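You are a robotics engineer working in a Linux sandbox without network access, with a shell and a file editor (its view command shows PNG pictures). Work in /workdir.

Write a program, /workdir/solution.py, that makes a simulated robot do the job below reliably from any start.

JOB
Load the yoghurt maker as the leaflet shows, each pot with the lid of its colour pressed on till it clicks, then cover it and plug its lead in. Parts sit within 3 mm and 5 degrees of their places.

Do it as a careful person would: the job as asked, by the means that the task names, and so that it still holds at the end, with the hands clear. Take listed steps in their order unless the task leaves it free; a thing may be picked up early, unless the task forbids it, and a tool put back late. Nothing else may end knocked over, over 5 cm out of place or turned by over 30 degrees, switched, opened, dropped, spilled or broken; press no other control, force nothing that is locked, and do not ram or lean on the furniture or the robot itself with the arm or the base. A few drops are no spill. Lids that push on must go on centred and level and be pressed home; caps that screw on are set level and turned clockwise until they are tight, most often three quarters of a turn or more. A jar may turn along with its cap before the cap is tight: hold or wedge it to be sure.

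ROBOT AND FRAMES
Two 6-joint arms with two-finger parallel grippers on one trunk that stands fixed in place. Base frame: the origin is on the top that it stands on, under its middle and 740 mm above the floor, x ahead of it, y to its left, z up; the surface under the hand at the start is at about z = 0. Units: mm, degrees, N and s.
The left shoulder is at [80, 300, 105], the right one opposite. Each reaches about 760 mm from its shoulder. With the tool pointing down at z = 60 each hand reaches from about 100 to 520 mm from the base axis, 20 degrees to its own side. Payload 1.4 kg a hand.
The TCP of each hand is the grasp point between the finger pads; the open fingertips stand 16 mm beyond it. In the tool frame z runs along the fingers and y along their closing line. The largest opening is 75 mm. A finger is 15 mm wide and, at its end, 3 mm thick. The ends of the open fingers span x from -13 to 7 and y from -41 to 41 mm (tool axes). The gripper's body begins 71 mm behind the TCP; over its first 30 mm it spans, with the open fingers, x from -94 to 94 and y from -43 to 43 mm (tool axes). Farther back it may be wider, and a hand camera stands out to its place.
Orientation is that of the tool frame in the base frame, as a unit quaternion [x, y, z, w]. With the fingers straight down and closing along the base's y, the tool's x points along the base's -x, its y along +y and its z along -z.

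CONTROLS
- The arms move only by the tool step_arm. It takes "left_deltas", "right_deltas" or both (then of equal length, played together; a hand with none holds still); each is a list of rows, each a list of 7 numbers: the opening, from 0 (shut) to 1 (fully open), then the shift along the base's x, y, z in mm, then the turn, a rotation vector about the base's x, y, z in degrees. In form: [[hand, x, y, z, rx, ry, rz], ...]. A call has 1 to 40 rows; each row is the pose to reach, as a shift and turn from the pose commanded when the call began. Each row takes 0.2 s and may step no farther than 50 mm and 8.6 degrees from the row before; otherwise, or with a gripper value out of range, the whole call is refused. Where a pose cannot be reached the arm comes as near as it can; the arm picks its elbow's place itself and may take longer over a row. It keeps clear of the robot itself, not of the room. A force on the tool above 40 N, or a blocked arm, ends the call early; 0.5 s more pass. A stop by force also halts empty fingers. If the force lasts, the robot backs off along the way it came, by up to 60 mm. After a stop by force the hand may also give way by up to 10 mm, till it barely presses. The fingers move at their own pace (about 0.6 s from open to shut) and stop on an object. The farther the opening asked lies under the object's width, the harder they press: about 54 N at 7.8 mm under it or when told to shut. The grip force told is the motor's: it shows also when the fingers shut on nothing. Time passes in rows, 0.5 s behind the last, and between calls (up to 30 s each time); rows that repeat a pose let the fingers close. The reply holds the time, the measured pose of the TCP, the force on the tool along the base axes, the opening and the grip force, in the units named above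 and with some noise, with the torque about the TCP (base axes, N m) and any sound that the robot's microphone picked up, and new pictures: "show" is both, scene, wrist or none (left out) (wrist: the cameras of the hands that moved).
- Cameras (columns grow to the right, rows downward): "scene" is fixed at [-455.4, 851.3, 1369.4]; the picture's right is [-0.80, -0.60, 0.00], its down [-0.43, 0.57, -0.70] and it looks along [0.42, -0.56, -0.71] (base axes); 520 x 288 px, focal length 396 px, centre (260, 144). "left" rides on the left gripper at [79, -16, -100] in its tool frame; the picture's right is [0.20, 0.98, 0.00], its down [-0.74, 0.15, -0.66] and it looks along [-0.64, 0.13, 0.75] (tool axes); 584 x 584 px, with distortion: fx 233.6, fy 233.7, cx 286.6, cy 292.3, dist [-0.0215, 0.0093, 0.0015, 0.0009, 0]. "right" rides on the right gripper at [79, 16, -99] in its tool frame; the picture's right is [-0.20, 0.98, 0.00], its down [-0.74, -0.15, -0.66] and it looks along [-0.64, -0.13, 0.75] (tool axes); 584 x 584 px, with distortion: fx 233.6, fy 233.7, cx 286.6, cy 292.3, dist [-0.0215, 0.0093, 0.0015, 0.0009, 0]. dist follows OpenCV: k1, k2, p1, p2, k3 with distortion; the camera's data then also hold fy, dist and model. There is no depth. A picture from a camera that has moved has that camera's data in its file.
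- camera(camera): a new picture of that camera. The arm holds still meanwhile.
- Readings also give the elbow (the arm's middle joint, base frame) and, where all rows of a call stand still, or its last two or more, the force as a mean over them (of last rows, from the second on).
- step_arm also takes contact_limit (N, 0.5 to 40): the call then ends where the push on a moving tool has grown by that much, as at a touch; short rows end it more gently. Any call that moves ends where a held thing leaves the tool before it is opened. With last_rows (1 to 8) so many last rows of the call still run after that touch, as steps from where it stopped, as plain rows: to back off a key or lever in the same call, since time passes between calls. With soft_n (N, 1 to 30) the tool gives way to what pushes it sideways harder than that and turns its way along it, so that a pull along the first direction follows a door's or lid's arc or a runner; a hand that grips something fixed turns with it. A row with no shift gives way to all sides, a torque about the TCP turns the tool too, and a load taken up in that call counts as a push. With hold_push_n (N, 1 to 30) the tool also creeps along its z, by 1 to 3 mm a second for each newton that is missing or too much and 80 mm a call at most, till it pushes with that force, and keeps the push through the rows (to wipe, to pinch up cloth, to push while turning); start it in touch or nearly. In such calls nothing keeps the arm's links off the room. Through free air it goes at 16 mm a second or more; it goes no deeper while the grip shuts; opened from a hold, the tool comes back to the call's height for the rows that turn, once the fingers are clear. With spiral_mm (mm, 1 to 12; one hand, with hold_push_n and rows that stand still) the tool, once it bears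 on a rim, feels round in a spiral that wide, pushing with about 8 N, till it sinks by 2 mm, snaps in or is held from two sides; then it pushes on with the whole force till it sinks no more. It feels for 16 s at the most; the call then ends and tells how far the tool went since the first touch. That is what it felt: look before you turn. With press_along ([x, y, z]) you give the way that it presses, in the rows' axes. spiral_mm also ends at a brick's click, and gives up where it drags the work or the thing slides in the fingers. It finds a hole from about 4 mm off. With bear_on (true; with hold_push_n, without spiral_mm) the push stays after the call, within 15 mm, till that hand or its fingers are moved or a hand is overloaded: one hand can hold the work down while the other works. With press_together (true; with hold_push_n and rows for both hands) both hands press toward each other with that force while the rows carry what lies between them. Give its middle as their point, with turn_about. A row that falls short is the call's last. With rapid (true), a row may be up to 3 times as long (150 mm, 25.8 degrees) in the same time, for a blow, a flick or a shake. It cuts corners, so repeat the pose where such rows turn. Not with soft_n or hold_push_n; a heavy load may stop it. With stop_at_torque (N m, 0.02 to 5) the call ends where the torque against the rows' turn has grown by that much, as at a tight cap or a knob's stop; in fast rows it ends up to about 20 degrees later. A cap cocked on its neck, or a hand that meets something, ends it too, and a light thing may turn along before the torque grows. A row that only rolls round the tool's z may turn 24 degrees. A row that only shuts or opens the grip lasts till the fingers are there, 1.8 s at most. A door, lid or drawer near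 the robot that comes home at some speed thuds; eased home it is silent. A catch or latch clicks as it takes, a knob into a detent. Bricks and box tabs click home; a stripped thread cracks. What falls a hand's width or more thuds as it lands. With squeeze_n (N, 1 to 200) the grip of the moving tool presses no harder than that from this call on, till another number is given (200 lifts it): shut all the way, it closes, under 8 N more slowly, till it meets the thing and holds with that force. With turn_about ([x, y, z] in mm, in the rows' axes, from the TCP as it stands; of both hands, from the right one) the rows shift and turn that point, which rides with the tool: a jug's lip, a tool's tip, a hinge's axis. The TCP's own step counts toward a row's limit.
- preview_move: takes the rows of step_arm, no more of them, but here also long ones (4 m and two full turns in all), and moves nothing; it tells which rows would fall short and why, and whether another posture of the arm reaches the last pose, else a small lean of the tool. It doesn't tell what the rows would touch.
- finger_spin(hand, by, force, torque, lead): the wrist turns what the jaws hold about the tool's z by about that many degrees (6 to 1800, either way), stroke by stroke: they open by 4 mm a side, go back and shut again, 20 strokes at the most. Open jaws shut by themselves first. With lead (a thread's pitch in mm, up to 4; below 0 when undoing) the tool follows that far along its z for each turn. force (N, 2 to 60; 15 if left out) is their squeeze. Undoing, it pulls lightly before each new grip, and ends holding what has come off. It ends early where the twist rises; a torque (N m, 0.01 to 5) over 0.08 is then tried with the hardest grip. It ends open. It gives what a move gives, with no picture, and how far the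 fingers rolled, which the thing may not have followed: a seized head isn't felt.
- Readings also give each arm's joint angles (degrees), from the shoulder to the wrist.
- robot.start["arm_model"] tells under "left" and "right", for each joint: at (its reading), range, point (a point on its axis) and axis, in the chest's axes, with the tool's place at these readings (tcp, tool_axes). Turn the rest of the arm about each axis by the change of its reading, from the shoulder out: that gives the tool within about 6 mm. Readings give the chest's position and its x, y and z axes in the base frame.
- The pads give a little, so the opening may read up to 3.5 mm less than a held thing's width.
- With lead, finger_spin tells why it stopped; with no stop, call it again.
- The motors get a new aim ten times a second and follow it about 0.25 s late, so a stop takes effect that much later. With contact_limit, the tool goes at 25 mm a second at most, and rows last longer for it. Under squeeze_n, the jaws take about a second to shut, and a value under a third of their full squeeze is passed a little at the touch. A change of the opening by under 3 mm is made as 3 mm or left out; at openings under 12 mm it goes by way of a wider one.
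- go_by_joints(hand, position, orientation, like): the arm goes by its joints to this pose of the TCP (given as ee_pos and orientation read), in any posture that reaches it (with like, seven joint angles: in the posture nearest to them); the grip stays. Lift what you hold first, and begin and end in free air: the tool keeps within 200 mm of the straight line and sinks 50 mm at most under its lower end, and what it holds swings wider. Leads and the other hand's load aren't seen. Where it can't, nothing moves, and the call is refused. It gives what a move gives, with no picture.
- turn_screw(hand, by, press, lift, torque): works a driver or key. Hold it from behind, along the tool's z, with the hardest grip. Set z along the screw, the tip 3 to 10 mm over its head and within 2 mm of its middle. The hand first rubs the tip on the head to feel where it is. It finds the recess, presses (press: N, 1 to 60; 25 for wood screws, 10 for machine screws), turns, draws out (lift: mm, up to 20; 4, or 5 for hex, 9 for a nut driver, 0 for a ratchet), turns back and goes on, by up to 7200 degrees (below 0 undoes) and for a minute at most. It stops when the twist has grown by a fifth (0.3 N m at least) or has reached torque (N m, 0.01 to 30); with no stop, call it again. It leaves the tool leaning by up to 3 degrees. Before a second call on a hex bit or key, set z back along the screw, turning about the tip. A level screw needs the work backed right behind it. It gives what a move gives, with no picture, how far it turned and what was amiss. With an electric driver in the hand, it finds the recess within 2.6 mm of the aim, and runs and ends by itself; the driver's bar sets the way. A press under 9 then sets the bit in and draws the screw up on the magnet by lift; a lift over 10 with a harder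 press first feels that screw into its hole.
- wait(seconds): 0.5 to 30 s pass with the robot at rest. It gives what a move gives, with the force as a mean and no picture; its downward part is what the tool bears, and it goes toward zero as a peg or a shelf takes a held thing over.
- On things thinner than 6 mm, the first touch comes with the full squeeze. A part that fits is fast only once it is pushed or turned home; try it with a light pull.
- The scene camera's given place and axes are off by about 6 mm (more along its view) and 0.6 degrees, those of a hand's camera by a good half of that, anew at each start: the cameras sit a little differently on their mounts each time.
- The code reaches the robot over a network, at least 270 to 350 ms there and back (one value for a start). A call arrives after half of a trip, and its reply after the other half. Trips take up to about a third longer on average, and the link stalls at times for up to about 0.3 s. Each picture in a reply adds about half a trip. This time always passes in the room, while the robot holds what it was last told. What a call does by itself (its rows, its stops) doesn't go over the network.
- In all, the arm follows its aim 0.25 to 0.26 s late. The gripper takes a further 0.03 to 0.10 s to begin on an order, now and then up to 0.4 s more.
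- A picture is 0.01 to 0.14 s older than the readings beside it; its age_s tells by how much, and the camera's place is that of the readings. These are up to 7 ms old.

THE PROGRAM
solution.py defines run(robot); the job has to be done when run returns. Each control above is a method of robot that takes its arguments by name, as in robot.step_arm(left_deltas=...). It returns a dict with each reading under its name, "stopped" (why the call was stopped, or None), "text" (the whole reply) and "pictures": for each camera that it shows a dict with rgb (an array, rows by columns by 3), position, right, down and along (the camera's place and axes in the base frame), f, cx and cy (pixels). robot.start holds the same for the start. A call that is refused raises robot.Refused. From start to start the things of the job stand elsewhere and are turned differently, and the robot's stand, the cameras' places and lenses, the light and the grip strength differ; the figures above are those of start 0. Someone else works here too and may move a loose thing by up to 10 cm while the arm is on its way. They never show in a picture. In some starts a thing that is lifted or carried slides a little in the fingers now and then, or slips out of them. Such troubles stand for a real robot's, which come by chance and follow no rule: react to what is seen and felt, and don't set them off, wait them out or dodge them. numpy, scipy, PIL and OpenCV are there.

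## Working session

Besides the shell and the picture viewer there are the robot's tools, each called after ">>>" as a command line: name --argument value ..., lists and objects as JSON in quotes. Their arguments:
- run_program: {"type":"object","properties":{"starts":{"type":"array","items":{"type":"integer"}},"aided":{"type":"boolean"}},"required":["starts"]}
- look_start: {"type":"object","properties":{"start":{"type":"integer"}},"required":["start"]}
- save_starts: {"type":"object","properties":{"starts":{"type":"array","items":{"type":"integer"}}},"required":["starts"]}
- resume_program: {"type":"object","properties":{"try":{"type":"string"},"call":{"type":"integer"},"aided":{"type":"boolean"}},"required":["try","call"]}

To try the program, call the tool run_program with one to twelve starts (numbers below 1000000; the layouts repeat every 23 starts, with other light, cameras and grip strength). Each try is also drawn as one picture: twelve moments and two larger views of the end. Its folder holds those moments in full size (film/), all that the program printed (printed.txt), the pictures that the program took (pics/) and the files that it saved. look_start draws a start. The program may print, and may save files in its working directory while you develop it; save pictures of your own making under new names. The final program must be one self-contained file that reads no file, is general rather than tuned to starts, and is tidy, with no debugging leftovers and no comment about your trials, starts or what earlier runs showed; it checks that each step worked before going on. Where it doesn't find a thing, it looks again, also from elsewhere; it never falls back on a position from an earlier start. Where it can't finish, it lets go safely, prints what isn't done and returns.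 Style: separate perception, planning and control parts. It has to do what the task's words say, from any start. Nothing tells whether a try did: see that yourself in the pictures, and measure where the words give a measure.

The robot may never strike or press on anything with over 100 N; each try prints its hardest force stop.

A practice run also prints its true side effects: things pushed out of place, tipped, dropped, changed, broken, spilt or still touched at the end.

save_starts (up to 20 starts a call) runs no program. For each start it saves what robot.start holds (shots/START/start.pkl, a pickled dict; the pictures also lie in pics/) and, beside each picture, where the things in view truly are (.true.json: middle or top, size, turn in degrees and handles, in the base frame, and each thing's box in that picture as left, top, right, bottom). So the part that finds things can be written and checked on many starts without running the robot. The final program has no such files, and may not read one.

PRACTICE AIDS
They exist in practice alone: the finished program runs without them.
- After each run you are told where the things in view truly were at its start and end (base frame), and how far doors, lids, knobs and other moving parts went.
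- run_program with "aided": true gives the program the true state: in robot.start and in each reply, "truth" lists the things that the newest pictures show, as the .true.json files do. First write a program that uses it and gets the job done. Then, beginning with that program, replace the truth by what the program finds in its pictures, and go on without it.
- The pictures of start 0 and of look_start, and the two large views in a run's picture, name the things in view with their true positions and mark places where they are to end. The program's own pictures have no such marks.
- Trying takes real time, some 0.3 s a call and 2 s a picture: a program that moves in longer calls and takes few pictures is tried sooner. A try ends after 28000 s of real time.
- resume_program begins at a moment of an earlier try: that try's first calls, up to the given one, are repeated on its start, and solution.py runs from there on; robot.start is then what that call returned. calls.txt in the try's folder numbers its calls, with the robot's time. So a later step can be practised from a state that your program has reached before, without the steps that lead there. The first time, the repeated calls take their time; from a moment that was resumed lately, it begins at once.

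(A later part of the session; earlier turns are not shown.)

```bash
cd /workdir && cat src/10_head.py src/70_control.py src/75_handle.py src/80_job.py
```

```text
"""Load a yoghurt maker with seven pots, lid them, cover it and plug it in.

The file has five parts: geometry, perception, planning, control and the job.
Units are mm, degrees and N. Poses are 4 x 4 matrices in the base frame.
"""
import math
import re
from contextlib import suppress
from dataclasses import dataclass, replace
from functools import cache, partial
from itertools import product

import cv2
import numpy as np
from scipy import ndimage
from scipy.optimize import least_squares
from scipy.spatial.transform import Rotation


class Trouble(Exception):
    """A step did not work out as it should."""

# =============================================================================
# Control: moving soft arms precisely
# =============================================================================

def read_pose(reply, name):
    pose = shift(*reply[name + "_ee_pos"])
    pose[:3, :3] = Rotation.from_quat(reply[name + "_orientation"]).as_matrix()
    return pose


def stated_mount(reply, name):
    picture = reply["pictures"][name]
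    camera = shift(*picture["position"])
    camera[:3, :3] = Rotation.from_matrix(np.transpose([picture[axis] for axis in ("right", "down", "along")])).as_matrix()
    return inverse(read_pose(reply, name)) @ camera


class Arm:
    """One arm. It is told true poses, and corrects what its soft joints leave over."""
    ROW_SHIFT, ROW_TURN, CALL_ROWS = 46.0, 8.0, 40
    TOUCH, BLOCKED = 5.0, 14.0

    def __init__(self, robot, name):
        self.robot, self.name = robot, name
        self.linkage = Linkage(name)
        self.calibration = Calibration(self.linkage)
        self.calibration.mount = stated_mount(robot.start, name)
        self.note(robot.start)
        self.aim, self.asked_opening = self.read, FULL_OPENING
        self.load = None        # the held thing, posed in the tool frame
        self.snapped = False    # whether a snap was heard since this was last reset
        self.held_off = False   # whether the robot cut the last move short to keep clear of itself

    def note(self, reply):
        self.reply, self.read = reply, read_pose(reply, self.name)
        self.joints = self.linkage.joints(self.read)
        self.opening = reply[self.name + "_grip_width"]
        self.force = np.array(reply[self.name + "_ft_force"])

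    @property
    def tool(self):
        return self.calibration.tool(self.joints)

    def view(self):
        """What the hand camera shows. Pictures lag, so each is taken in a call of its own, with the arm at rest."""
        for _ in range(0 if self.name in self.reply.get("pictures", {}) else 3):
            before = self.read
            self.send([self.aim], look=True)
            if length(difference(before, self.read)[:3]) < 2.5:
                break
        return View(self.reply["pictures"][self.name], self.calibration.mount, self.tool, self.opening)

    def as_read(self, pose):
        return self.linkage.forward(self.calibration.joints(pose))

    def deltas(self, start, aims, opening):
        return {self.name + "_deltas": [[opening / FULL_OPENING, *map(float, difference(start, aim))] for aim in aims]}

    def may_follow(self, path, opening):
        """Whether the robot would find the arm clear of itself all along a path of true poses."""
        reply = self.robot.preview_move(**self.deltas(self.aim, map(self.as_read, path), opening))
        return "would meet" not in reply["text"]

    def send(self, aims, look=False):
        """Play aims as rows."""
        poses = [self.aim]
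        for aim in aims:
            poses += line(poses[-1], aim, self.ROW_SHIFT, self.ROW_TURN)
        for first in range(1, len(poses), self.CALL_ROWS):
            part = poses[first:first + self.CALL_ROWS]
            self.note(self.robot.step_arm(**self.deltas(poses[first - 1], part, self.asked_opening),
                                          show="wrist" if look else "none"))
            text, stopped = self.reply["text"], self.reply["stopped"]
            self.snapped |= bool(re.search(r"heard.*(snap|click)", text))
            self.held_off = "would meet" in text
            fell_short = re.search(rf"out of reach[^(]*\b{len(part)}\b", text)
            self.aim = self.read if stopped or self.held_off or fell_short else part[-1]
            if stopped:
                raise Trouble(f"the {self.name} arm was stopped")
            if self.held_off:
                return

    def follow(self, path):
        """Move through true poses, leaving the joints' lag as it comes."""
        aims = [self.as_read(pose) for pose in path]
        for _ in range(4):
            self.send(aims + aims[-1:])
            miss = difference(self.read, aims[-1])
            if length(miss[:3]) < 24 and length(miss[3:]) < 6:
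                return
            nearest = int(np.argmin([length(difference(self.read, aim)[:3]) for aim in aims]))
            self.aim, aims = self.read, aims[nearest + 2:] or aims[-1:]
        raise Trouble(f"the {self.name} hand does not get to where it should")

    def nudge(self, pose):
        """Move straight to a true pose nearby, keeping up the lead that the aim has now."""
        change = difference(self.read, self.as_read(pose))
        if length(change[3:]) < 0.9:
            change[3:] = 0
        aim = moved(self.aim, change)
        self.send(line(self.aim, aim, 12) + [aim])

    def settle(self, pose, within=0.7, rise=4.0, tries=5):
        """Nudge the tool until the readings put it straight over or under the pose."""
        for _ in range(tries):
            miss = difference(self.tool, pose)
            if length(miss[:2]) < within and abs(miss[2]) < rise and length(miss[3:]) < 1.3:
                return
            self.nudge(raised(pose, -miss[2]) if abs(miss[2]) < rise else pose)
            if self.force[2] > self.BLOCKED + 6:
                raise Trouble(f"the {self.name} hand met something")

    def sink(self, shaft, beyond=0.0):
        """Feel down a shaft to its foot, or that much beyond. Returns the height at which the tool stopped."""
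        for _ in range(40):
            height = self.tool[2, 3] - shaft.pose[2, 3]
            if height < 0.8 - beyond or self.force[2] > (self.TOUCH if height < 6 else self.BLOCKED):
                break
            self.nudge(shaft.at(max(height - np.clip(height / 2, 2.5, 6), -beyond)))
            if self.held_off:
                break
        return self.tool[2, 3] - shaft.pose[2, 3]

    def lead(self):
        """How far the motors' aim is ahead of the joints."""
        return self.linkage.joints(self.aim) - self.joints

    def short_of(self, goal, way):
        return float((goal[:3, 3] - self.tool[:3, 3]) @ way)

    def bear(self, goal, way, force, lead):
        """Push along a way with a force beyond that of the given lead, keeping in line with the goal."""
        joints = self.calibration.joints(shift(*(-self.short_of(goal, way) * way)) @ goal)
        aim = self.linkage.forward(joints + lead + self.linkage.give(joints, force * way))
        self.send(line(self.aim, aim, 6) + [aim] * 2)

    def set_opening(self, opening):
        self.asked_opening = opening
        self.send([self.aim] * 3)

    def holds(self, kind):
        return self.asked_opening == 0 and abs(self.opening - GRIPS[kind].width) < 4


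# =============================================================================
# Control: handling things
# =============================================================================

class Handler:
    """Takes things and sets them down, checking each move by eye and by feel."""

    def __init__(self, arms, scene, planner):
        self.arms, self.scene, self.planner = arms, scene, planner
        self.way_back = None    # the shaft from which the held thing came

    def go(self, arm, end, then=()):
        opening = arm.opening if arm.load else arm.asked_opening
        arm.follow(self.planner.route(arm, end, opening, arm.load) + list(then))

    def park(self, arm):
        if apart(arm.tool[:3, 3], rest_pose(arm)[:3, 3]) > 30:
            self.go(arm, rest_pose(arm))

    def travel(self, arm, end, opening=None, then=()):
        """Go to a pose at the height of travel, with the other arm out of the way, and look."""
        for other in self.arms:
            if other is not arm:
                self.park(other)
        if opening is not None:
            arm.asked_opening = opening
        self.go(arm, end, then)
        return arm.view()

    def descend(self, arm, shaft, height, opening=None):
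        return self.travel(arm, shaft.top, opening, shaft.between(shaft.height, min(height, shaft.height)))

    def look_at(self, place, arm=None):
        view = self.travel(*self.planner.lookout(place, arm), FULL_OPENING)
        self.scene.take_in(view)
        for thing in self.scene.loose:
            if apart(thing.place, place) < 40 and thing.error > 5:
                self.scene.confirm(view, thing, 12)

    def inspect(self, move):
        """Hover over a thing and measure it and its neighbours. False if it is not there."""
        view = self.travel(move.arm, move.pick.top, move.pick.opening or FULL_OPENING)
        self.scene.take_in(view)
        if move.thing in self.scene.loose and self.scene.confirm(view, move.thing, 8):
            return True
        self.scene.forget(move.thing)
        return False

    def is_allowed(self, move):
        try:
            path = self.planner.route(move.arm, move.pick.top, move.pick.opening)[::-3][:30][::-1]
        except Trouble:
            return False
        return move.arm.may_follow(path + [raised(move.pick.pose, -3)], move.pick.opening)

    def vetted(self, arm, plan):
        """The best move that plan() gives, leaving out any that the robot would not let this hovering arm make."""
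        for _ in range(8):
            move = plan()
            if move is None or move.arm is not arm:
                break
            if self.is_allowed(move):
                return move
            self.planner.shun(move)
        return None

    def close_in(self, move):
        """Come down near a thing and measure it again. Returns the shaft to it."""
        arm, thing, shaft = move.arm, move.thing, move.pick
        hold, top = inverse(thing.pose) @ shaft.pose, thing.place[2] + HEIGHT[thing.kind]
        near = max(top + 45 - shaft.pose[2, 3], top + 10 - (shaft.pose @ arm.calibration.mount)[2, 3])
        if not self.scene.confirm(self.descend(arm, shaft, near, shaft.opening), thing, 5):
            raise Trouble(f"the {thing.name} is no longer where it was")
        shaft = replace(shaft, pose=thing.pose @ hold)
        arm.settle(shaft.at(top + 22 - shaft.pose[2, 3]), within=1.0)
        return shaft

    def grip(self, arm, shaft, kind):
        """Sink to the foot of a shaft and shut the fingers on what is there."""
        if arm.sink(shaft) > 6:
            raise Trouble(f"the fingers met something on their way to the {kind}")
        arm.set_opening(0)
        if not arm.holds(kind):
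            raise Trouble(f"the fingers missed the {kind}")

    def pick_up(self, move, lift=60.0):
        arm, thing = move.arm, move.thing
        shaft = self.close_in(move)
        self.grip(arm, shaft, thing.kind)
        arm.load, self.way_back = replace(thing, pose=pose_in_hand(arm.tool, thing)), shaft
        self.scene.lifted(thing)
        arm.nudge(shaft.at(20))
        arm.follow(shaft.between(30, min(lift, shaft.height)))
        self.check_load(arm)

    def check_load(self, arm):
        """Measure how the held thing sits in the fingers. Returns the picture, and the thing in the base frame."""
        view = arm.view()
        if not arm.holds(arm.load.kind):
            raise Trouble(f"the {arm.load.name} has slipped out of the fingers")
        measure_load(view, arm.load)
        return view, replace(arm.load, pose=view.tool @ arm.load.pose)

    def let_go(self, arm, shaft):
        """Open the fingers, rise from the thing and look."""
        arm.set_opening(GRIPS[arm.load.kind].release)
        arm.load = None
        arm.nudge(raised(arm.tool, 22))
        arm.follow(shaft.between(35, max(35.0, min(65.0, shaft.height))))
        return arm.view()

    def set_down(self, arm, shaft):
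        """Stand the held thing on the table at the foot of a shaft."""
        self.descend(arm, shaft, 30)
        self.check_load(arm)
        arm.settle(shaft.at(15), within=3.0)
        if arm.sink(shaft, beyond=20) > 15:
            raise Trouble(f"something is in the way of the {arm.load.name}")
        thing = replace(arm.load, pose=arm.tool @ arm.load.pose, error=4.0)
        thing.pose = standing(thing.place * [1, 1, 0], bearing(thing.pose[:, 0]))
        self.scene.loose.append(thing)
        self.let_go(arm, shaft)

    def stage(self, move):
        """Take a thing to a free place."""
        arm = move.arm
        self.pick_up(move)
        shaft = self.planner.drop_site(arm, arm.load, move.goal)
        if shaft:
            self.travel(arm, shaft.top)
            self.scene.take_in(*self.check_load(arm))
        if not shaft or not self.scene.has_room(arm.load, move.goal):
            shaft = self.way_back
        self.set_down(arm, shaft)

    def drag(self, move):
        """Draw a lid over the table under the shut fingertips."""
        arm, lid = move.arm, move.thing
        shaft = self.close_in(move)
        lag = arm.aim[2, 3] - arm.read[2, 3]
        for _ in range(16):
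            arm.send([raised(arm.aim, -3)] * 2)
            presses = lag - (arm.aim[2, 3] - arm.read[2, 3]) > 4 or arm.force[2] > arm.TOUCH + 2
            if presses and arm.tool[2, 3] < shaft.pose[2, 3] + 4:
                break
        way = (move.goal - lid.place) * [1, 1, 0]
        arm.send(line(arm.aim, shift(*way) @ arm.aim, 10))
        lid.pose, lid.error = shift(*(0.85 * way)) @ lid.pose, 12.0
        arm.follow(line(arm.tool, raised(arm.tool, 50)))
        self.look_at(lid.place, arm)

    def find_maker_again(self, arm, held=None, doubt=5.0):
        """Measure the maker from where the hand is; if it has been moved, look for it."""
        if not self.scene.track_maker(arm.view(), held, doubt):
            raise Trouble("the maker is not where it was")

    def turn_maker(self, angle, home):
        """Turn the empty maker by one stroke, and bring it back towards its home place."""
        move = self.planner.stroke(angle)
        arm, maker = move.arm, move.thing
        self.travel(arm, move.pick.top, GRIPS["maker"].approach)
        self.find_maker_again(arm, doubt=8)
        shaft = self.planner.stroke(angle).pick
        hold = inverse(maker.pose) @ shaft.pose
        self.descend(arm, shaft, 45)
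        self.find_maker_again(arm)
        shaft = replace(shaft, pose=maker.pose @ hold)
        arm.settle(shaft.at(25), within=1.0)
        self.grip(arm, shaft, "maker")
        hold, end = inverse(maker.pose) @ arm.tool, standing((*home[:2], maker.place[2]), bearing(maker.pose[:, 0]) + angle)
        for _ in range(2):
            arm.nudge(raised(maker.pose, 4) @ hold)
        for pose in line(maker.pose, end, 20, 12):
            arm.nudge(raised(pose, 4) @ hold)
        maker.pose = standing((*(arm.tool @ inverse(hold))[:2, 3], end[2, 3]), bearing((arm.tool @ inverse(hold))[:, 0]))
        arm.follow([maker.pose @ hold])
        arm.set_opening(GRIPS["maker"].release)
        arm.follow(self.planner.way_up(arm, hand_balls(arm, arm.opening)))
        self.find_maker_again(arm, doubt=12)

    def bring(self, arm, seat, entry):
        """Carry the held thing to the entry height over its seat in the maker. Returns the shaft to the seat."""
        def plan():
            shaft = self.planner.drop_site(arm, arm.load, apply(self.scene.maker.pose, seat))
            if shaft is None:
                raise Trouble(f"there is no room to fit the {arm.load.name} in this grip")
            return shaft

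        self.travel(arm, plan().top)
        self.find_maker_again(arm, self.check_load(arm)[1], doubt=8)
        shaft = plan()
        heading = bearing((shaft.pose @ arm.load.pose)[:, 0])
        self.descend(arm, shaft, entry + 12)
        for _ in range(3):
            self.find_maker_again(arm, self.check_load(arm)[1])
            shaft = replace(shaft, pose=standing(apply(self.scene.maker.pose, seat), heading) @ inverse(arm.load.pose))
            there = apart(arm.tool[:3, 3], shaft.at(entry)[:3, 3]) < 2.5 and arm.tool[2, 3] < shaft.pose[2, 3] + entry + 6
            arm.settle(shaft.at(entry))
            if there:
                break
        return shaft

    def press_home(self, arm, shaft):
        """Press the held lid down till it snaps on, and ease off. False if it does not."""
        lead, arm.snapped = arm.lead(), False
        if arm.sink(shaft, beyond=10) < 7:
            with suppress(Trouble):     # the snap may come with a stop by force
                for force in range(6, 36, 3):
                    if not arm.snapped and arm.force[2] < 34:
                        arm.bear(shaft.pose, -UP, force, lead)
        arm.bear(shaft.pose, -UP, 0, lead)
        return arm.snapped

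    def offer_plug(self, arm):
        """Carry the held plug low to just before the socket. Returns the tool's pose for the seated plug."""
        def seated():
            return self.scene.maker.pose @ PLUG_SEAT @ inverse(arm.load.pose)

        def before(gap, height):
            return shift(*(gap * self.scene.maker.pose[:3, 0] + height * UP)) @ seated()

        arm.follow(sweep(arm.linkage.base, arm.tool, before(PLUG_NOSE + 22, 28), 15, 4))
        for height in (12, -4):
            if not self.scene.track_socket(*self.check_load(arm)):
                raise Trouble("the socket is not to be seen")
            arm.settle(before(PLUG_NOSE + 10, height), within=1.5)
        on_table = before(PLUG_NOSE + 10, -PLUG_SEAT[2, 3])
        level = arm.sink(Shaft(on_table, np.zeros((1, 3))), beyond=10)
        self.scene.track_socket(*self.check_load(arm))
        return raised(seated(), float(np.clip(level, -8, 8)))

    def push_plug(self, arm, seated):
        """Feel for the socket's mouth, push the plug in till it snaps, and ease off. False if it does not."""
        way, side = -self.scene.maker.pose[:3, 0], self.scene.maker.pose[:3, 1]
        arm.snapped = False
        for aside, above in ((0, 0), (0, 3), (0, -3), (2.5, 0), (-2.5, 0), (2.5, 3), (-2.5, 3), (2.5, -3), (-2.5, -3)):
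            goal = shift(*(aside * side + above * UP)) @ seated
            start = shift(*(-(PLUG_NOSE + 3) * way)) @ goal
            arm.nudge(start)
            arm.settle(start, within=0.6, rise=1.2)
            lead = arm.lead()
            for force in (1, 3, 6):
                arm.bear(goal, way, force, lead)
            if arm.short_of(goal, way) < PLUG_NOSE - 3:
                with suppress(Trouble):
                    for force in range(9, 36, 3):
                        if not arm.snapped and arm.short_of(goal, way) > -14:
                            goal = raised(goal, float(np.clip(arm.force[2] / 6, -1, 1)))
                            arm.bear(goal, way, force, lead)
            arm.bear(goal, way, 0, lead)
            if arm.snapped or arm.short_of(goal, way) < -5:
                break
        return arm.snapped

    def recover(self):
        """After trouble: rise clear, with the fingers open unless they still hold their load."""
        for arm in self.arms:
            if arm.load and not arm.holds(arm.load.kind):
                self.scene.hints.append(arm.tool[:3, 3] * [1, 1, 0])
                arm.load = None
            if not arm.load and arm.asked_opening == 0 and arm.opening > 3:
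                arm.set_opening(min(FULL_OPENING, arm.opening + 14))
            if not arm.load or arm.load.kind != "plug":
                balls = np.vstack([hand_balls(arm, arm.opening), load_balls(arm.load)])
                arm.follow(self.planner.way_up(arm, balls))

    def put_back(self):
        """Return whatever is held to where it came from."""
        for arm in self.arms:
            if arm.load:
                self.set_down(arm, self.way_back)


# =============================================================================
# The job
# =============================================================================

# As the leaflet shows: plain in the middle, then damson, then quince, which starts by the socket.
LEAFLET = [("white", 0), ("purple", 2), ("purple", 4), ("purple", 6), ("yellow", 1), ("yellow", 3), ("yellow", 5)]

# Stances (outward swing, radius, height, tilt) of a first and a second round of pictures.
SURVEYS = [[(40, 200, 250, 20), (-5, 200, 250, 20), (-50, 200, 250, 20), (-60, 170, 170, 3), (0, 190, 170, 3), (60, 190, 170, 3)],
           [(25, 330, 240, 30), (-25, 330, 240, 30), (-70, 260, 220, 20), (60, 190, 170, 3)]]


class Job:
    TRIES = 5

    def __init__(self, robot):
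        self.robot = robot
        self.arms = [Arm(robot, "left"), Arm(robot, "right")]
        self.scene = Scene()
        self.planner = Planner(self.scene, self.arms)
        self.handler = Handler(self.arms, self.scene, self.planner)
        self.shots = {}

    def steps(self):
        """The steps in their order, as (description, method, arguments)."""
        return ([("find the things", self.survey, ()), ("turn the socket towards the plug", self.face_socket, ())]
                + [(f"put a {colour} pot in well {well}", self.load_pot, (colour, well)) for colour, well in LEAFLET]
                + [(f"press a {colour} lid on the pot in well {well}", self.lid_pot, (colour, well)) for colour, well in LEAFLET]
                + [("put the cover on", self.put_cover_on, ()), ("plug the lead in", self.plug_in, ())])

    def survey(self):
        """Look round with both hands, calibrate the arms and map the table."""
        stances = SURVEYS[bool(self.shots)]
        for arm in self.arms:
            taken = []
            for swing, *rest in stances:
                self.handler.go(arm, stance(arm, -swing * arm.linkage.side, *rest))
                taken.append((arm.view(), arm.joints))
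            arm.calibration.mount = measure_mount([view for view, _ in taken])
            for view, joints in taken:
                self.shots[View(view.picture, arm.calibration.mount, view.tool, view.opening)] = arm.calibration, joints
        maker = calibrate_by_survey(self.shots)
        if maker is None:
            raise Trouble("the maker is not to be seen")
        self.scene.maker = Thing("maker", "white", maker)
        for view in self.shots:
            self.scene.take_in(view)

    def search(self, kind, colour, found):
        """Look where the thing was, behind the maker and all over the table, till found() gives something."""
        known = [thing.place for thing in self.scene.loose if (thing.kind, thing.colour) == (kind, colour)]
        maker = self.scene.maker.place
        behind = maker + 90 * unit(bearing(maker - self.planner.nearest_arm(maker).linkage.base))
        sweeps = [(arm.linkage.base + radius * unit(swing * arm.linkage.side), arm)
                  for arm in self.arms for radius, swing in ((450, 0), (450, 40), (300, 75), (420, -35), (280, -70), (620, 10))]
        places = [(place, None) for place in self.scene.hints[-2:][::-1] + known[:3] + [behind]] + sweeps
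        self.scene.hints = []
        result = found()
        while not result and places:
            self.handler.look_at(*places.pop(0))
            result = found()
        if not result:
            raise Trouble(f"no {Thing(kind, colour, np.eye(4)).name} is to be found within reach")
        return result

    def fetch(self, kind, colour, seat):
        """Get a thing into the hand that can fit it, by way of other places if need be. Returns that arm."""
        def next_move(things):
            return self.planner.next_move(things, apply(self.scene.maker.pose, seat))

        actions = {"fit": self.handler.pick_up, "stage": self.handler.stage, "drag": self.handler.drag}
        for _ in range(10):
            for arm in self.arms:
                if arm.load:
                    return arm
            move = self.search(kind, colour, lambda: next_move(self.scene.of_kind(kind, colour)))
            try:
                if self.handler.inspect(move):
                    move = self.handler.vetted(move.arm, partial(next_move, [move.thing]))
                    if move:
                        actions[move.action](move)
            except Trouble:
                self.planner.shun(move)
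                raise
        raise Trouble(f"the {kind} could not be fetched")

    def find_plug(self):
        return self.search("plug", "dark", lambda: max(self.scene.of_kind("plug", "dark"), default=None,
                                                       key=lambda plug: plug.support))

    def face_socket(self):
        """While the maker is empty and light, turn it if the plug could not be pushed into its socket otherwise."""
        self.handler.look_at(self.find_plug().place)
        maker, home = self.scene.maker, self.scene.maker.place.copy()
        left = self.planner.maker_turn(self.find_plug())
        for _ in range(10):
            if abs(left) < 7:
                return
            before = bearing(maker.pose[:, 0])
            self.handler.turn_maker(left / math.ceil(abs(left) / 45), home)
            left -= wrap(bearing(maker.pose[:, 0]) - before)
        raise Trouble("the maker does not turn")

    def fitted(self, arm, shaft, seat):
        """Let go of the thing in its seat, and see that it stays there."""
        part = replace(arm.load, pose=seat)
        if not self.scene.admit(self.handler.let_go(arm, shaft), part):
            raise Trouble(f"the {part.name} is not in its place")

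    def load_pot(self, colour, well):
        seat = WELLS[well] + WELL_FLOOR * UP
        arm = self.fetch("pot", colour, seat)
        shaft = self.handler.bring(arm, seat, DECK - WELL_FLOOR + 10)
        if arm.sink(shaft, beyond=10) > 8:
            raise Trouble("the pot does not go into its well")
        self.fitted(arm, shaft, standing(seat))

    def lid_pot(self, colour, well):
        seat = WELLS[well] + LID_SEAT * UP
        arm = self.fetch("lid", colour, seat)
        shaft = self.handler.bring(arm, seat, WELL_FLOOR + HEIGHT["pot"] - LID_SEAT + 8)
        if not self.handler.press_home(arm, shaft):
            raise Trouble("the lid does not click")
        self.fitted(arm, shaft, standing(seat))

    def put_cover_on(self):
        seat = DECK * UP
        arm = self.fetch("cover", "green", seat)
        shaft = self.handler.bring(arm, seat, LID_SEAT + HEIGHT["lid"] - DECK + 10)
        if arm.sink(shaft, beyond=10) > 5:
            raise Trouble("the cover does not go inside the rim")
        self.fitted(arm, shaft, standing(seat))

    def plug_in(self):
        arm = next((arm for arm in self.arms if arm.load), None)
        if arm is None:
            plug = self.find_plug()
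            move = self.planner.plugging(plug, self.scene.maker.pose)
            move = move and self.handler.inspect(move) and self.planner.plugging(plug, self.scene.maker.pose)
            if not move:
                raise Trouble("the plug cannot be taken")
            self.handler.pick_up(move, lift=40)
            arm = move.arm
        seated = self.handler.offer_plug(arm)
        if not self.handler.push_plug(arm, seated):
            raise Trouble("the plug does not click in")
        balls = hand_balls(arm, GRIPS["plug"].release)
        shaft = shaft_over(arm, seated, balls, self.planner.ceiling, 0) or Shaft(seated, np.zeros((1, 3)))
        self.fitted(arm, shaft, PLUG_SEAT)

    def quietly(self, action, *arguments):
        """Carry out an action. Returns the trouble that it ran into, or None."""
        try:
            action(*arguments)
        except (Trouble, self.robot.Refused) as trouble:
            return trouble
        return None

    def attempt(self, action, arguments):
        """Try a step, and again after trouble. Returns the last trouble if it never works."""
        for count in range(self.TRIES):
            trouble = self.quietly(action, *arguments)
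            if trouble is None:
                break
            self.quietly(self.handler.recover)
            if count % 2 or action != self.plug_in:
                self.quietly(self.handler.put_back)
        return trouble

    def run(self):
        steps = self.steps()
        for index, (description, action, arguments) in enumerate(steps):
            trouble = self.attempt(action, arguments)
            if trouble:
                print(f"Could not {description}: {trouble}.")
                print("Not done: " + "; ".join(step[0] for step in steps[index:]) + ".")
                self.quietly(self.handler.put_back)
                break
        else:
            print("The maker is loaded, covered and plugged in.")
        for arm in self.arms:
            self.quietly(self.handler.park, arm)


def run(robot):
    Job(robot).run()
```

```bash
cd /workdir && cat src/60_room.py src/65_plan.py
```

```text
# =============================================================================
# Planning: the room that a hand needs
# =============================================================================

MAST = [(0, 0, 56, 48), (0, 0, 30, 900)]        # upright cylinders: x, y, radius, top
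MAST_GUARD = [(0, 0, 56, 62), (0, 0, 42, 900)]  # what the robot keeps hands out of
JOINT_MARGIN, LEAST_GAP = 4.0, 1.5


def hand_balls(arm, opening):
    """Balls (x, y, z, radius) in the tool frame that trace the fingers, the body, the wrist and the camera."""
    z = np.arange(16.0, -72, -8)
    far, near, thick = (np.interp(z, (-71, -57, -40, -27, -14, 1.6, 16), sizes) for sizes in (
        (-62, -56, -44, -36, -27, -16.6, -6.5), (11, 11, 10.4, 9.7, 9, 7.7, 6.5), (21.5, 21.5, 15, 10.5, 6, 4.4, 2.5)))
    fingers = [np.c_[x, side * (opening / 2 + y), z, 0 * z]
               for x in (far, (far + near) / 2, near) for y in (0 * z, thick) for side in (1, -1)]
    body = list(product((-94, -42, 11), (-43, 0, 43), (-71, -101), (0,)))
    return np.vstack(fingers + [body, (-44, 0, -135, 35), (-44, 0, -175, 35), (84, 17 * arm.linkage.side, -105, 21)])


def load_balls(load):
    """Points round the foot of a held thing, in the tool frame."""
    if load is None:
        return np.zeros((0, 4))
    return np.c_[apply(load.pose, rings((RADIUS[load.kind],), 0)), np.zeros(16)]


def gaps(poses, balls, solids):
    """For each upright cylinder, how near the balls come to it in these tool poses."""
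    solids = np.array(solids, float)
    if not len(poses) or not len(balls):
        return np.full(len(solids), np.inf)
    points = np.vstack([apply(pose, balls[:, :3]) for pose in poses])[:, None]
    aside = np.hypot(points[..., 0] - solids[:, 0], points[..., 1] - solids[:, 1]) - solids[:, 2]
    above = points[..., 2] - solids[:, 3]
    distance = np.where((aside > 0) & (above > 0), np.hypot(aside, above), np.maximum(aside, above))
    return (distance - np.tile(balls[:, 3], len(poses))[:, None]).min(0)


def arm_rods(linkage, joints):
    """Rods (end, end, radius) round an arm's base plate, shoulder and upper arm, which the robot keeps hands out of."""
    shoulder = linkage.frames(joints)[0]
    joint, elbow = apply(shoulder, [(0, 0, 0), (0, 0, linkage.UPPER)])
    return [(linkage.base + (0, -77, 26), linkage.base + (0, 77, 26), 45), (linkage.base + (0, 0, 85), joint, 54),
            (joint, elbow, 48)]


def rod_gap(points, sizes, start, end, radius):
    along = np.clip((points - start) @ (end - start) / length(end - start) ** 2, 0, 1)
    return (np.linalg.norm(points - start - np.outer(along, end - start), axis=1) - sizes).min() - radius


@dataclass
class Shaft:
    """The way up from a working pose to the height of travel."""
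    pose: np.ndarray
    offsets: np.ndarray     # shifts of the pose, by growing height
    cost: float = 0.0
    opening: float = FULL_OPENING   # of the fingers, for which there is room in it

    def at(self, height):
        x, y = (np.interp(height, self.offsets[:, 2], self.offsets[:, axis]) for axis in (0, 1))
        return shift(x, y, height) @ self.pose

    @property
    def height(self):
        return self.offsets[-1, 2]

    @property
    def top(self):
        return self.at(self.height)

    def between(self, start, end):
        """Poses from one height to another."""
        return [self.at(height) for height in np.linspace(start, end, 2 + int(abs(end - start) / 20))]


def shaft_over(arm, pose, balls, ceiling, margin=JOINT_MARGIN):
    """Straight up till all balls are over the ceiling, but drawn in where the reach ends. None if there is no way."""
    rise = max(0.0, ceiling - (apply(pose, balls[:, :3])[:, 2] - balls[:, 3]).min())
    inward = unit(bearing(arm.linkage.base - pose[:3, 3]))
    offsets, pull = [], 0.0
    for height in np.linspace(0, rise, 1 + math.ceil(rise / 12)):
        while arm.calibration.room(shift(*(height * UP + pull * inward)) @ pose) < margin:
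            pull += 4
            if pull > 1.4 * height:
                return None
        offsets.append(height * UP + pull * inward)
    return Shaft(pose, np.array(offsets))


def stance(arm, swing, radius, z, tilt):
    """A pose that faces away from the arm's foot."""
    return hand_pose(arm.linkage.base + radius * unit(swing) + z * UP, swing, tilt)


def rest_pose(arm):
    return stance(arm, -60 * arm.linkage.side, 190, 175, 3)


class Space:
    """Finds free ways for one hand among the things of a scene, while the other arm rests."""

    def __init__(self, scene, arms):
        self.scene, self.arms = scene, arms
        self.shunned = []       # (arm, pose) pairs that have turned out not to work

    @property
    def ceiling(self):
        """The height over which hands and loads travel."""
        return max([118.0] + [solid[3] + 22 for solid in self.scene.solids()])

    def body_gap(self, arm, poses, balls):
        """How near the hand comes to the mast and the arms' feet, and the arm to the mast, as the robot reckons it."""
        resting = [rod for other in self.arms if other is not arm
                   for rod in arm_rods(other.linkage, other.linkage.joints(rest_pose(other)))]
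        found = [99.0]
        for pose in poses:
            wrist = apply(pose, -Linkage.TOOL) * [1, 1, 0]
            found.append(rod_gap(np.zeros((1, 3)), MAST_GUARD[1][2], arm.linkage.base, wrist, 25))
            if pose[0, 3] < 310:
                joints = arm.calibration.joints(pose)
                read = arm.linkage.forward(joints)
                points = apply(read, balls[:, :3])
                found += [rod_gap(points, 0.4 * balls[:, 3], *rod) for rod in resting + arm_rods(arm.linkage, joints)]
                found.append(gaps([read], balls, MAST_GUARD).min())
        return min(found)

    def failures(self, arm, pose):
        """How often a pose like this one has turned out not to work."""
        changes = (difference(pose, other) for one, other in self.shunned if one is arm)
        return sum(length(change[:3]) < 15 and length(change[3:]) < 7 for change in changes)

    def best_shaft(self, arm, choices, opening, without=(), load=None, floor=0.0):
        """Of (cost, pose) choices, the shaft that costs least once tight spots count too; None if all are blocked."""
        hand, carried, ceiling = hand_balls(arm, opening), load_balls(load), self.ceiling
        solids = self.scene.solids(without) + MAST + [(0, 0, 9999, floor)]
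        best = None
        for cost, pose in sorted(choices, key=lambda choice: choice[0]):
            if best and cost >= best.cost:
                break
            shaft = shaft_over(arm, pose, np.vstack([hand, carried]), ceiling)
            if shaft is None:
                continue
            poses = [shift(*offset) @ pose for offset in shaft.offsets]
            drawn_in = [pose for pose, offset in zip(poses, shaft.offsets) if offset[:2].any()]
            free = np.minimum(gaps(poses, hand, solids), gaps(drawn_in, carried, solids) - 4)
            body = self.body_gap(arm, poses, hand) if free.min() >= LEAST_GAP else 0.0
            if body >= LEAST_GAP:
                tightness = (np.maximum(1 - free / 12, 0) ** 2).sum() + 2 * max(0.0, 1 - body / 25) ** 2
                shaft.opening = opening
                shaft.cost = (cost + 3 * tightness + length(shaft.offsets[-1, :2]) / 40
                              + 2 * max(0.0, 1 - arm.calibration.room(pose) / 20) + 6 * self.failures(arm, pose))
                best = min(best or shaft, shaft, key=lambda shaft: shaft.cost)
        return best

    def way_up(self, arm, balls):
        """From where the tool is to the height of travel."""
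        shaft = shaft_over(arm, arm.tool, balls, self.ceiling, min(1.0, arm.calibration.room(arm.tool)))
        return shaft.between(0, shaft.height) if shaft else line(arm.tool, raised(arm.tool, 80))

    def route(self, arm, end, opening, load=None):
        """Up, round the arm's foot where nothing is in the way, and on to a pose at the height of travel."""
        balls = np.vstack([hand_balls(arm, opening), load_balls(load)])
        base, up = arm.linkage.base, self.way_up(arm, balls)
        start, solids = up[-1], self.scene.solids() + MAST
        least_room = min(0.0, arm.calibration.room(start), arm.calibration.room(end)) - 2

        def free(poses):
            return np.r_[gaps(poses, balls, solids), self.body_gap(arm, poses, balls)]

        @cache
        def is_open(one, other, wanted):
            path = sweep(base, stops[one], stops[other])
            return (min(map(arm.calibration.room, path)) > least_room
                    and (free(path) > np.minimum(at_ends - 3, wanted)).all())

        at_ends, (stops, detours) = free([start, end]), self.detours(arm, start, end)
        for wanted, detour in product((10.0, 1.0), detours):
            legs = list(zip([0, *detour], [*detour, 1]))
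            if all(is_open(*leg, wanted) for leg in legs):
                return up + [pose for one, other in legs for pose in sweep(base, stops[one], stops[other])]
        raise Trouble(f"the {arm.name} hand finds no free way")

    @staticmethod
    def detours(arm, start, end):
        """Poses to pass through, beginning with start and end, and lists of their numbers to try in turn."""
        base, stops = arm.linkage.base, [start, end]
        swings, radii = zip(*((bearing(pose[:3, 3] - base), apart(pose[:3, 3], base)) for pose in stops))

        def numbered(poses):
            stops.extend(poses)
            return list(range(len(stops) - len(poses), len(stops)))

        def beside(pose, swing, radius):
            steps = [(other - radius) * unit(swing) for other in (min(*radii, 450), 300, 210)]
            return [shift(*step) @ pose for step in steps + [90 * unit(angle) for angle in (0, 50, -50)]]

        leaving, arriving = (numbered(beside(*one)) for one in zip((start, end), swings, radii))
        height, tilt = max(start[2, 3], end[2, 3]), (lean(start @ DOWN) + lean(end @ DOWN)) / 2
        middles = numbered([stance(arm, np.mean(swings), radius, height, tilt) for radius in (np.mean(radii), 300, 210)])
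        direct = [[]] if apart(start[:3, 3], end[:3, 3]) < 80 else []
        pairs = sorted(product(leaving, arriving), key=sum)
        return stops, (direct + [list(pair) for pair in zip(leaving[:3], arriving)] + [[middle] for middle in middles]
                       + [[one, *middle, other] for middle in [[]] + [[one] for one in middles] for one, other in pairs])

# =============================================================================
# Planning: grips and moves
# =============================================================================

@dataclass
class Grip:
    height: float       # over the thing's foot
    width: float
    approach: float     # the opening on the way to it
    release: float      # the opening that lets it go
    fitting_tilt: float  # the most that the hand may lean when it fits the thing into the maker


GRIPS = {"pot": Grip(39, 53.3, 75, 64, 35), "lid": Grip(12.5, 54.4, 75, 66, 45), "cover": Grip(77, 31, 60, 55, 45),
         "plug": Grip(10, 18.9, 45, 40, 5), "maker": Grip(36, 20.7, 40, 40, 10)}
TILTS = (15, 10, 20, 5, 25, 0, 30, 35, 40, 45, 50, 55, 60, 64, 68, 72, 76, 79)
WEB = 36.0              # from the maker's middle to the wall between two wells
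PLUG_FORCE = 30.0
DRAG_COST = 8.0


def grip_pose(kind, tilt):
    """The tool in the frame of a thing that it grips, heading along x. A level hand holds by its very tips."""
    level = max(0.0, tilt - 55) / 20
    return hand_pose((GRIPS[kind].height + 4 * level) * UP, 0, tilt) @ shift(0, 0, -9 - 4 * level)


@dataclass
class Move:
    """What to do with a thing next: "fit" it into the maker, "stage" it nearer, or "drag" it into reach."""
    action: str
    arm: object
    thing: Thing
    pick: Shaft
    goal: np.ndarray
    cost: float


def cheapest(moves):
    return min(filter(None, moves), key=lambda move: move.cost, default=None)


class Planner(Space):
    """Chooses arms, grips and places."""

    def shun(self, move):
        self.shunned.append((move.arm, move.pick.pose))

    def nearest_arm(self, place):
        return min(self.arms, key=lambda arm: apart(arm.linkage.base, place))

    def site(self, arm, place, grip, opening, **options):
        """The best shaft to a round thing's place, from any side."""
        outward, step = bearing(place - arm.linkage.base), 5 if apart(place, arm.linkage.base) < 160 else 15
        choices = [(abs(aside) / 45, standing(place, outward + aside) @ grip) for aside in range(-90, 91, step)]
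        return self.best_shaft(arm, choices, opening, **options)

    def drop_site(self, arm, load, place, without=()):
        """The best shaft down which a held thing, posed in the tool frame, gets to a place."""
        return self.site(arm, place, inverse(load.pose), GRIPS[load.kind].release, load=load, without=without)

    def carry(self, action, arm, thing, goal, original=None):
        """The best way for one arm to take a thing to a goal in one grip, or None."""
        best, sizes = None, GRIPS[thing.kind]
        for opening, tilt in product((sizes.approach, sizes.release), TILTS):
            cost = abs(tilt - 14) / 10 + 2 * (opening < sizes.approach)
            if action == "fit" and tilt > sizes.fitting_tilt or best and cost >= best.cost:
                continue
            grip = grip_pose(thing.kind, tilt)
            pick = self.site(arm, thing.place, grip, opening, without=[original], floor=thing.place[2])
            drop = pick and self.drop_site(arm, replace(thing, pose=inverse(grip)), goal, [thing, original])
            if drop:
                best = cheapest([best, Move(action, arm, thing, pick, goal, cost + pick.cost + drop.cost)])
        return best

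    def spots(self, thing, arm):
        """Free places, the handiest for this arm and for the one at the maker first."""
        fitter = self.nearest_arm(self.scene.maker.place)

        def cost(spot):
            ranges = [apart(spot, one.linkage.base) for one in (arm, fitter)]
            return (sum(max(0, 260 - far) * 3 + max(0, far - 330) for far in ranges)
                    + 3 * max(0.0, 170 - length(spot)) + 0.2 * apart(spot, thing.place))

        spread = []
        for spot in sorted(self.scene.free_spots(thing), key=cost):
            if len(spread) < 12 and all(apart(spot, other) > 40 for other in spread):
                spread.append(spot)
        return spread

    def staging(self, arm, thing, goal):
        """A move to a free place from which the thing can be fitted."""
        fitter = self.nearest_arm(self.scene.maker.place)
        if not self.carry("stage", arm, thing, thing.place):
            return None
        for spot in self.spots(thing, arm):
            move = self.carry("stage", arm, thing, spot)
            if move and self.carry("fit", fitter, replace(thing, pose=standing(spot)), goal, thing):
                return move
        return None

    def dragging(self, lid):
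        """A move that draws a lid under the shut fingertips: nearer if it is far, or away from an arm's foot."""
        arm = self.nearest_arm(lid.place)
        outward, far = bearing(lid.place - arm.linkage.base), apart(lid.place, arm.linkage.base)
        top = lid.place + HEIGHT["lid"] * UP
        if far > 400:       # with the camera out to one side
            choices = [(tilt / 10, hand_pose(top - 10 * unit(outward), outward, tilt, roll) @ shift(0, 0, -20))
                       for tilt in (45, 52, 58, 64, 70) for roll in (90, -90)]
            ways = [-np.clip(far - 570, 50, 120) * unit(outward + aside) for aside in (0, 25, -25)]
        else:
            choices = [(abs(aside) / 45, hand_pose(top + 6 * unit(outward), outward + aside, tilt) @ shift(0, 0, -16))
                       for tilt in (0, 5, 10, 20) for aside in range(-60, 61, 15)]
            ways = [50 * unit(outward + aside) for aside in (0, 35, -35)]
        pick = self.best_shaft(arm, choices, 0, without=[lid])
        if pick is None or 160 < far <= 400:
            return None

        def open_part(way):
            steps = np.outer(np.linspace(0, 1, 11), way)
            free = [gaps([shift(*step) @ pick.pose], hand_balls(arm, 0), self.scene.solids([lid])).min() > 5
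                    and self.scene.has_room(lid, lid.place + step, 2) for step in steps[1:]]
            return steps[np.cumprod(free).sum()]

        way = max(map(open_part, ways), key=lambda way: round(length(way)))
        return Move("drag", arm, lid, pick, lid.place + way, DRAG_COST + pick.cost) if length(way) > 15 else None

    def next_move(self, things, goal):
        """The best move for getting any of these things to a goal in the maker, or None."""
        fitter = self.nearest_arm(self.scene.maker.place)
        things = sorted(things, key=lambda thing: apart(thing.place, fitter.linkage.base))
        move = cheapest(self.carry("fit", fitter, thing, goal) for thing in things)
        for thing in things:
            move = move or cheapest(self.staging(arm, thing, goal) for arm in self.arms)
        if move and move.cost < DRAG_COST:
            return move
        return cheapest([move] + [self.dragging(thing) for thing in things if thing.kind == "lid"])

    def plugging(self, plug, maker, without=()):
        """The best grip for taking the plug to the socket of a maker in this pose and pushing it home, or None.

        The hand heads towards the lead, so that its camera looks down on the socket.
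        """
        seat = maker @ PLUG_SEAT
        tail, anchor = apply(seat, (-70, 0, 0)), apply(plug.pose, (-450, 0, 0))
        if crosses_cylinder(anchor - maker[:3, 3], tail[None] - maker[:3, 3], RADIUS["maker"] + 10, 99).any():
            return None
        strain = (max(0.0, apart(tail, anchor) - 420) / 15 + (apart(seat[:3, 3], plug.place) / 120) ** 4
                  + (wrap(bearing(seat[:, 0]) - bearing(plug.pose[:, 0])) / 90) ** 2)
        moves = []
        for arm, tilt in product(self.arms, (0, 3, GRIPS["plug"].fitting_tilt)):
            grip = turn(2, 180) @ grip_pose("plug", tilt)
            joints = arm.calibration.joints(seat @ grip)
            room = min(arm.linkage.room(joints + arm.linkage.give(joints, PLUG_FORCE * seat[:3, 0])),
                       *(arm.calibration.room(seat @ shift(*offset) @ grip) for offset in ((0, 0, 0), (-30, 0, 25))))
            pick = room > 1 and self.best_shaft(arm, [(0.0, plug.pose @ grip)], GRIPS["plug"].approach, without,
                                                floor=plug.place[2])
            if pick:
                cost = strain + pick.cost + tilt / 10 + 2 * max(0.0, 1 - room / 10)
                moves.append(Move("fit", arm, plug, pick, seat[:3, 3], cost))
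        return cheapest(moves)

    def maker_turn(self, plug):
        """By how much to turn the maker for the plug to reach its socket; not at all if that will do."""
        options = [(move.cost + abs(angle) / 90 + 2 * bool(angle), angle) for angle in range(-180, 181, 5)
                   for move in [self.plugging(plug, self.scene.maker.pose @ turn(2, angle), self.scene.loose)] if move]
        if not options:
            raise Trouble("there is no way to get the plug into the socket")
        return min(options)[1]

    def stroke(self, angle):
        """A grip on a wall between two wells by which the empty maker can be turned that far."""
        maker = self.scene.maker
        arm, choices = self.nearest_arm(maker.place), []
        for wall, side, tilt in product(range(0, 360, 60), (90, -90), (0, 5, 10)):
            grip = turn(2, wall) @ standing((WEB, 0, 0), side) @ grip_pose("maker", tilt)
            end = maker.pose @ turn(2, angle) @ grip
            if shaft_over(arm, end, hand_balls(arm, 40), self.ceiling):
                choices.append((tilt / 10 + 2 * max(0.0, 1 - arm.calibration.room(end) / 20), maker.pose @ grip))
        pick = self.best_shaft(arm, choices, GRIPS["maker"].approach, without=[maker])
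        if pick is None:
            raise Trouble("there is no way to take hold of the maker")
        return Move("turn", arm, maker, pick, maker.place, pick.cost)

    def lookout(self, place, arm=None):
        """An arm, and a pose from which its camera has a near look at a place."""
        arm = arm or self.nearest_arm(place)
        radius = float(np.clip(apart(place, arm.linkage.base) - 70, 190, 560))
        tilt = np.interp(radius, (300, 560), (15, 48))
        return arm, stance(arm, bearing(place - arm.linkage.base), radius, self.ceiling + 70, tilt)
```

```bash
cd /workdir && ls -la runs/028_start21 runs/028_start36; cat runs/028_start21/printed.txt; cat runs/028_start21/trace.txt | tail; cat exp/dev.py; free -m
```

```text
runs/028_start21:
total 1432
drwxr-xr-x  4 agent agent    4096 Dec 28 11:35 .
drwxr-xr-x 52 agent agent    4096 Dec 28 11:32 ..
-rw-r--r--  1 agent agent     444 Jan  1  1970 calls.txt
drwxr-xr-x  2 agent agent    4096 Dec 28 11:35 film
-rw-r--r--  1 agent agent 1336066 Jan  1  1970 film.png
drwxr-xr-x  2 agent agent    4096 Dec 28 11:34 pics
-rw-r--r--  1 agent agent       0 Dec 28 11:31 printed.txt
-rw-r--r--  1 agent agent  103364 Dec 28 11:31 solution.py

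runs/028_start36:
total 1220
drwxr-xr-x  4 agent agent    4096 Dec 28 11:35 .
drwxr-xr-x 52 agent agent    4096 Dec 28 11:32 ..
-rw-r--r--  1 agent agent     444 Jan  1  1970 calls.txt
drwxr-xr-x  2 agent agent    4096 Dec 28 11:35 film
-rw-r--r--  1 agent agent 1121671 Jan  1  1970 film.png
drwxr-xr-x  2 agent agent    4096 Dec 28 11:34 pics
-rw-r--r--  1 agent agent       0 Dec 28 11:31 printed.txt
-rw-r--r--  1 agent agent  103364 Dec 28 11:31 solution.py
import pickle,sys,os,copy,traceback,time as _time
np.set_printoptions(precision=1,suppress=True,linewidth=200)
RESUME=None
class Rec:
    def __init__(s,r,n=0): s.r=r; s.start=r.start; s.Refused=r.Refused; s.n=n; s.t=0; s.now=r.start.get('truth') or []; s.log=[]
    def __getattr__(s,n):
        def f(**k):
            o=getattr(s.r,n)(**k); s.n+=1; s.t=o.get('time_s',s.t); s.now=o.get('truth') or s.now
            x=[l for l in o['text'].split('\n') if not l.startswith(('left_','right_','time_s','chest','stops so far','every row')) and 'joints allow a turn' not in l]
            if x: T('!',' | '.join(x)[:230])
            s.log.append((s.n,{a:b for a,b in o.items() if a not in('pictures','text')})); return o
        return f
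REC=None; TR=[]; VIEWS=[]; JOB=None
def T(*a): TR.append(f'{REC.n} {REC.t:.0f}s '+' '.join(str(round(x,2)) if isinstance(x,float) else str(x) for x in a))
def tru(kind,near):
    nm={'pot':'yoghurt pot','lid':'lid','cover':'cover','plug':'plug','maker':'maker'}[kind]
    c=[t for t in REC.now if t['name'].endswith(nm)]
    if not c: return None
    t=min(c,key=lambda t:length(np.array(t['centre'])-near)); P=np.array(t['centre'],float)
    if kind=='maker': return apply(standing(P*[1,1,0],t['yaw']+180),[-9.5,-4.2,0]),wrap(t['yaw']+180)
    return P-[0,0,HEIGHT[kind]/2],t['tilt']
def wrapm(cls,name,after):
    old=getattr(cls,name)
    def f(self,*a,**k):
        r=old(self,*a,**k); after(self,r,*a,**k); return r
    setattr(cls,name,f)
FITS=[]
_fe=fit_edges
def fit_edges(*a,**k):
    f=_fe(*a,**k); FITS.append(f); del FITS[:-400]; return f
fs=lambda n=1:' '.join(f'{f.share:.2f}/{f.count}' for f in FITS[-n:])
def dsc(a,p): return f"t{lean(p@DOWN):.0f}/{wrap(bearing(np.cross(p[:3,1],UP))-bearing(p[:3,3]-a.linkage.base)):.0f}"
def onview(a,v):
    if len(REC.log)>1 and a.name+'_ee_pos' in REC.log[-2][1]:
        d=length(np.subtract(REC.log[-1][1][a.name+'_ee_pos'],REC.log[-2][1][a.name+'_ee_pos']))
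        if d>.5 and (not VIEWS or VIEWS[-1]['n']!=REC.n): T(' drift',d)
    S=JOB.scene; VIEWS.append(dict(n=REC.n,arm=a.name,pic={k:x for k,x in v.picture.items() if k!='rgb'},mount=v.mount,tool=v.tool,opening=v.opening,load=copy.deepcopy(a.load),maker=copy.deepcopy(S.maker),fitted=copy.deepcopy(S.fitted),loose=copy.deepcopy(S.loose),truth=REC.now,by=sys._getframe(3).f_code.co_name))
wrapm(Arm,'view',onview)
wrapm(Scene,'confirm',lambda s,r,v,t,d:T(' confirm',t.name,r,t.place,fs(),tru(t.kind,t.place)))
_tm=Scene.track_maker
def tm(s,*a):
    del FITS[:]; r=_tm(s,*a); f=max(FITS,key=lambda f:f.count*f.share); T(' maker',r,s.maker.place,bearing(s.maker.pose[:,0]),f'{f.share:.2f}/{f.count} n{len(FITS)}',tru('maker',s.maker.place)); return r
Scene.track_maker=tm
wrapm(Scene,'track_socket',lambda s,r,*a:T(' socket',r,apply(s.maker.pose,[133,0,0]),fs(2)))
wrapm(Scene,'admit',lambda s,r,v,p:T(' admit',r,fs(),FITS[-1].pose[:3,3]-s.on_maker(p).place,tru(p.kind,s.on_maker(p).place)))
_ml=measure_load
def measure_load(v,l):
    del FITS[:]; _ml(v,l); FITS[1:]=[best_fit(FITS[1:])]
def onload(s,r,a):
    G=inverse(a.load.pose); T(' load',apply(G,[0,0,9]),'pitch',lean(G@DOWN),'lean',lean(r[1].pose),r[1].place,fs(2),'w',a.opening,tru(a.load.kind,r[1].place))
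wrapm(Handler,'check_load',onload)
wrapm(Arm,'sink',lambda a,r,sh,**k:T(' sink',float(r),'off',difference(sh.pose,a.tool)[:2],'F',a.force))
wrapm(Arm,'bear',lambda a,r,g,w,F,l:T('  bear',F,difference(g,a.tool),a.force,a.snapped))
wrapm(Planner,'next_move',lambda s,m,t,g:T('plan',len(t),*((m.action,m.arm.name,m.thing.name,m.thing.place,dsc(m.arm,m.pick.pose),m.goal,float(m.cost)) if m else ())))
wrapm(Planner,'maker_turn',lambda s,r,p:T('turn',r,p.place,bearing(p.pose[:,0])))
wrapm(Planner,'lookout',lambda s,r,p,a=None:T('lookout',p))
wrapm(Job,'survey',lambda s,r:T('survey',s.scene.maker.place,[a.calibration.offsets for a in s.arms],' '.join(f'{t.colour[0]}{t.kind[:2]}{t.support:.1f}@{t.place[0]:.0f},{t.place[1]:.0f}' for t in s.scene.loose)))
def onq(s,r,action,*a):
    if r: T('TROUBLE',action.__name__,r); print(REC.n,action.__name__,a if action.__name__!='park' else '',str(r)[:100])
wrapm(Job,'quietly',onq)
_att=Job.attempt; STATES={}
def att(self,action,args):
    i=[(s[1].__name__,s[2]) for s in _steps(self)].index((action.__name__,args)); T('STEP',i,action.__name__,args,f'cpu{_time.process_time():.0f}')
    STATES[i]=pickle.dumps(dict(n=REC.n,scene={k:([vars(t) for t in v] if k in('loose','fitted') else vars(v) if k=='maker' and v else v) for k,v in vars(self.scene).items()},arms=[(a.calibration.offsets,a.calibration.mount,a.aim,a.asked_opening) for a in self.arms]))
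    return _att(self,action,args)
Job.attempt=att; _steps=Job.steps
def run(robot):
    global REC,JOB
    REC=Rec(robot)
    if RESUME:
        st=pickle.loads(pickle.load(open(f'/workdir/runs/{RESUME[0]}/states.pkl','rb'))[RESUME[1]]); REC.n=st['n']
        REC.start=dict(robot.start,pictures={h:dict(position=[0,0,0],right=[1,0,0],down=[0,1,0],along=[0,0,1]) for h in('left','right')})
    JOB=Job(REC)
    if RESUME:
        for k,v in st['scene'].items(): setattr(JOB.scene,k,[Thing(**t) for t in v] if k in('loose','fitted') else Thing(**v) if k=='maker' else v)
        for a,(o,m,aim,op) in zip(JOB.arms,st['arms']): a.calibration.adopt(o); a.calibration.mount=m; a.aim=aim; a.asked_opening=op; a.reply=dict(a.reply,pictures={})
        Job.steps=lambda s:_steps(s)[RESUME[1]:RESUME[2]]
    try: JOB.run()
    except Exception: print(traceback.format_exc()[-900:])
    finally:
        open('trace.txt','w').write('\n'.join(TR)+'\n'); pickle.dump(STATES,open('states.pkl','wb'))
        pickle.dump(([{k:(vars(x) if isinstance(x,Thing) else [vars(t) for t in x] if k in('loose','fitted') else x) for k,x in v.items()} for v in VIEWS],REC.log),open('views.pkl','wb'))
        print('calls',REC.n,'time',REC.t,'cpu',round(_time.process_time()))
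               total        used        free      shared  buff/cache   available
Mem:            3984         300        3751          13         113        3683
Swap:              0           0           0cat: runs/028_start21/trace.txt: No such file or directory
```

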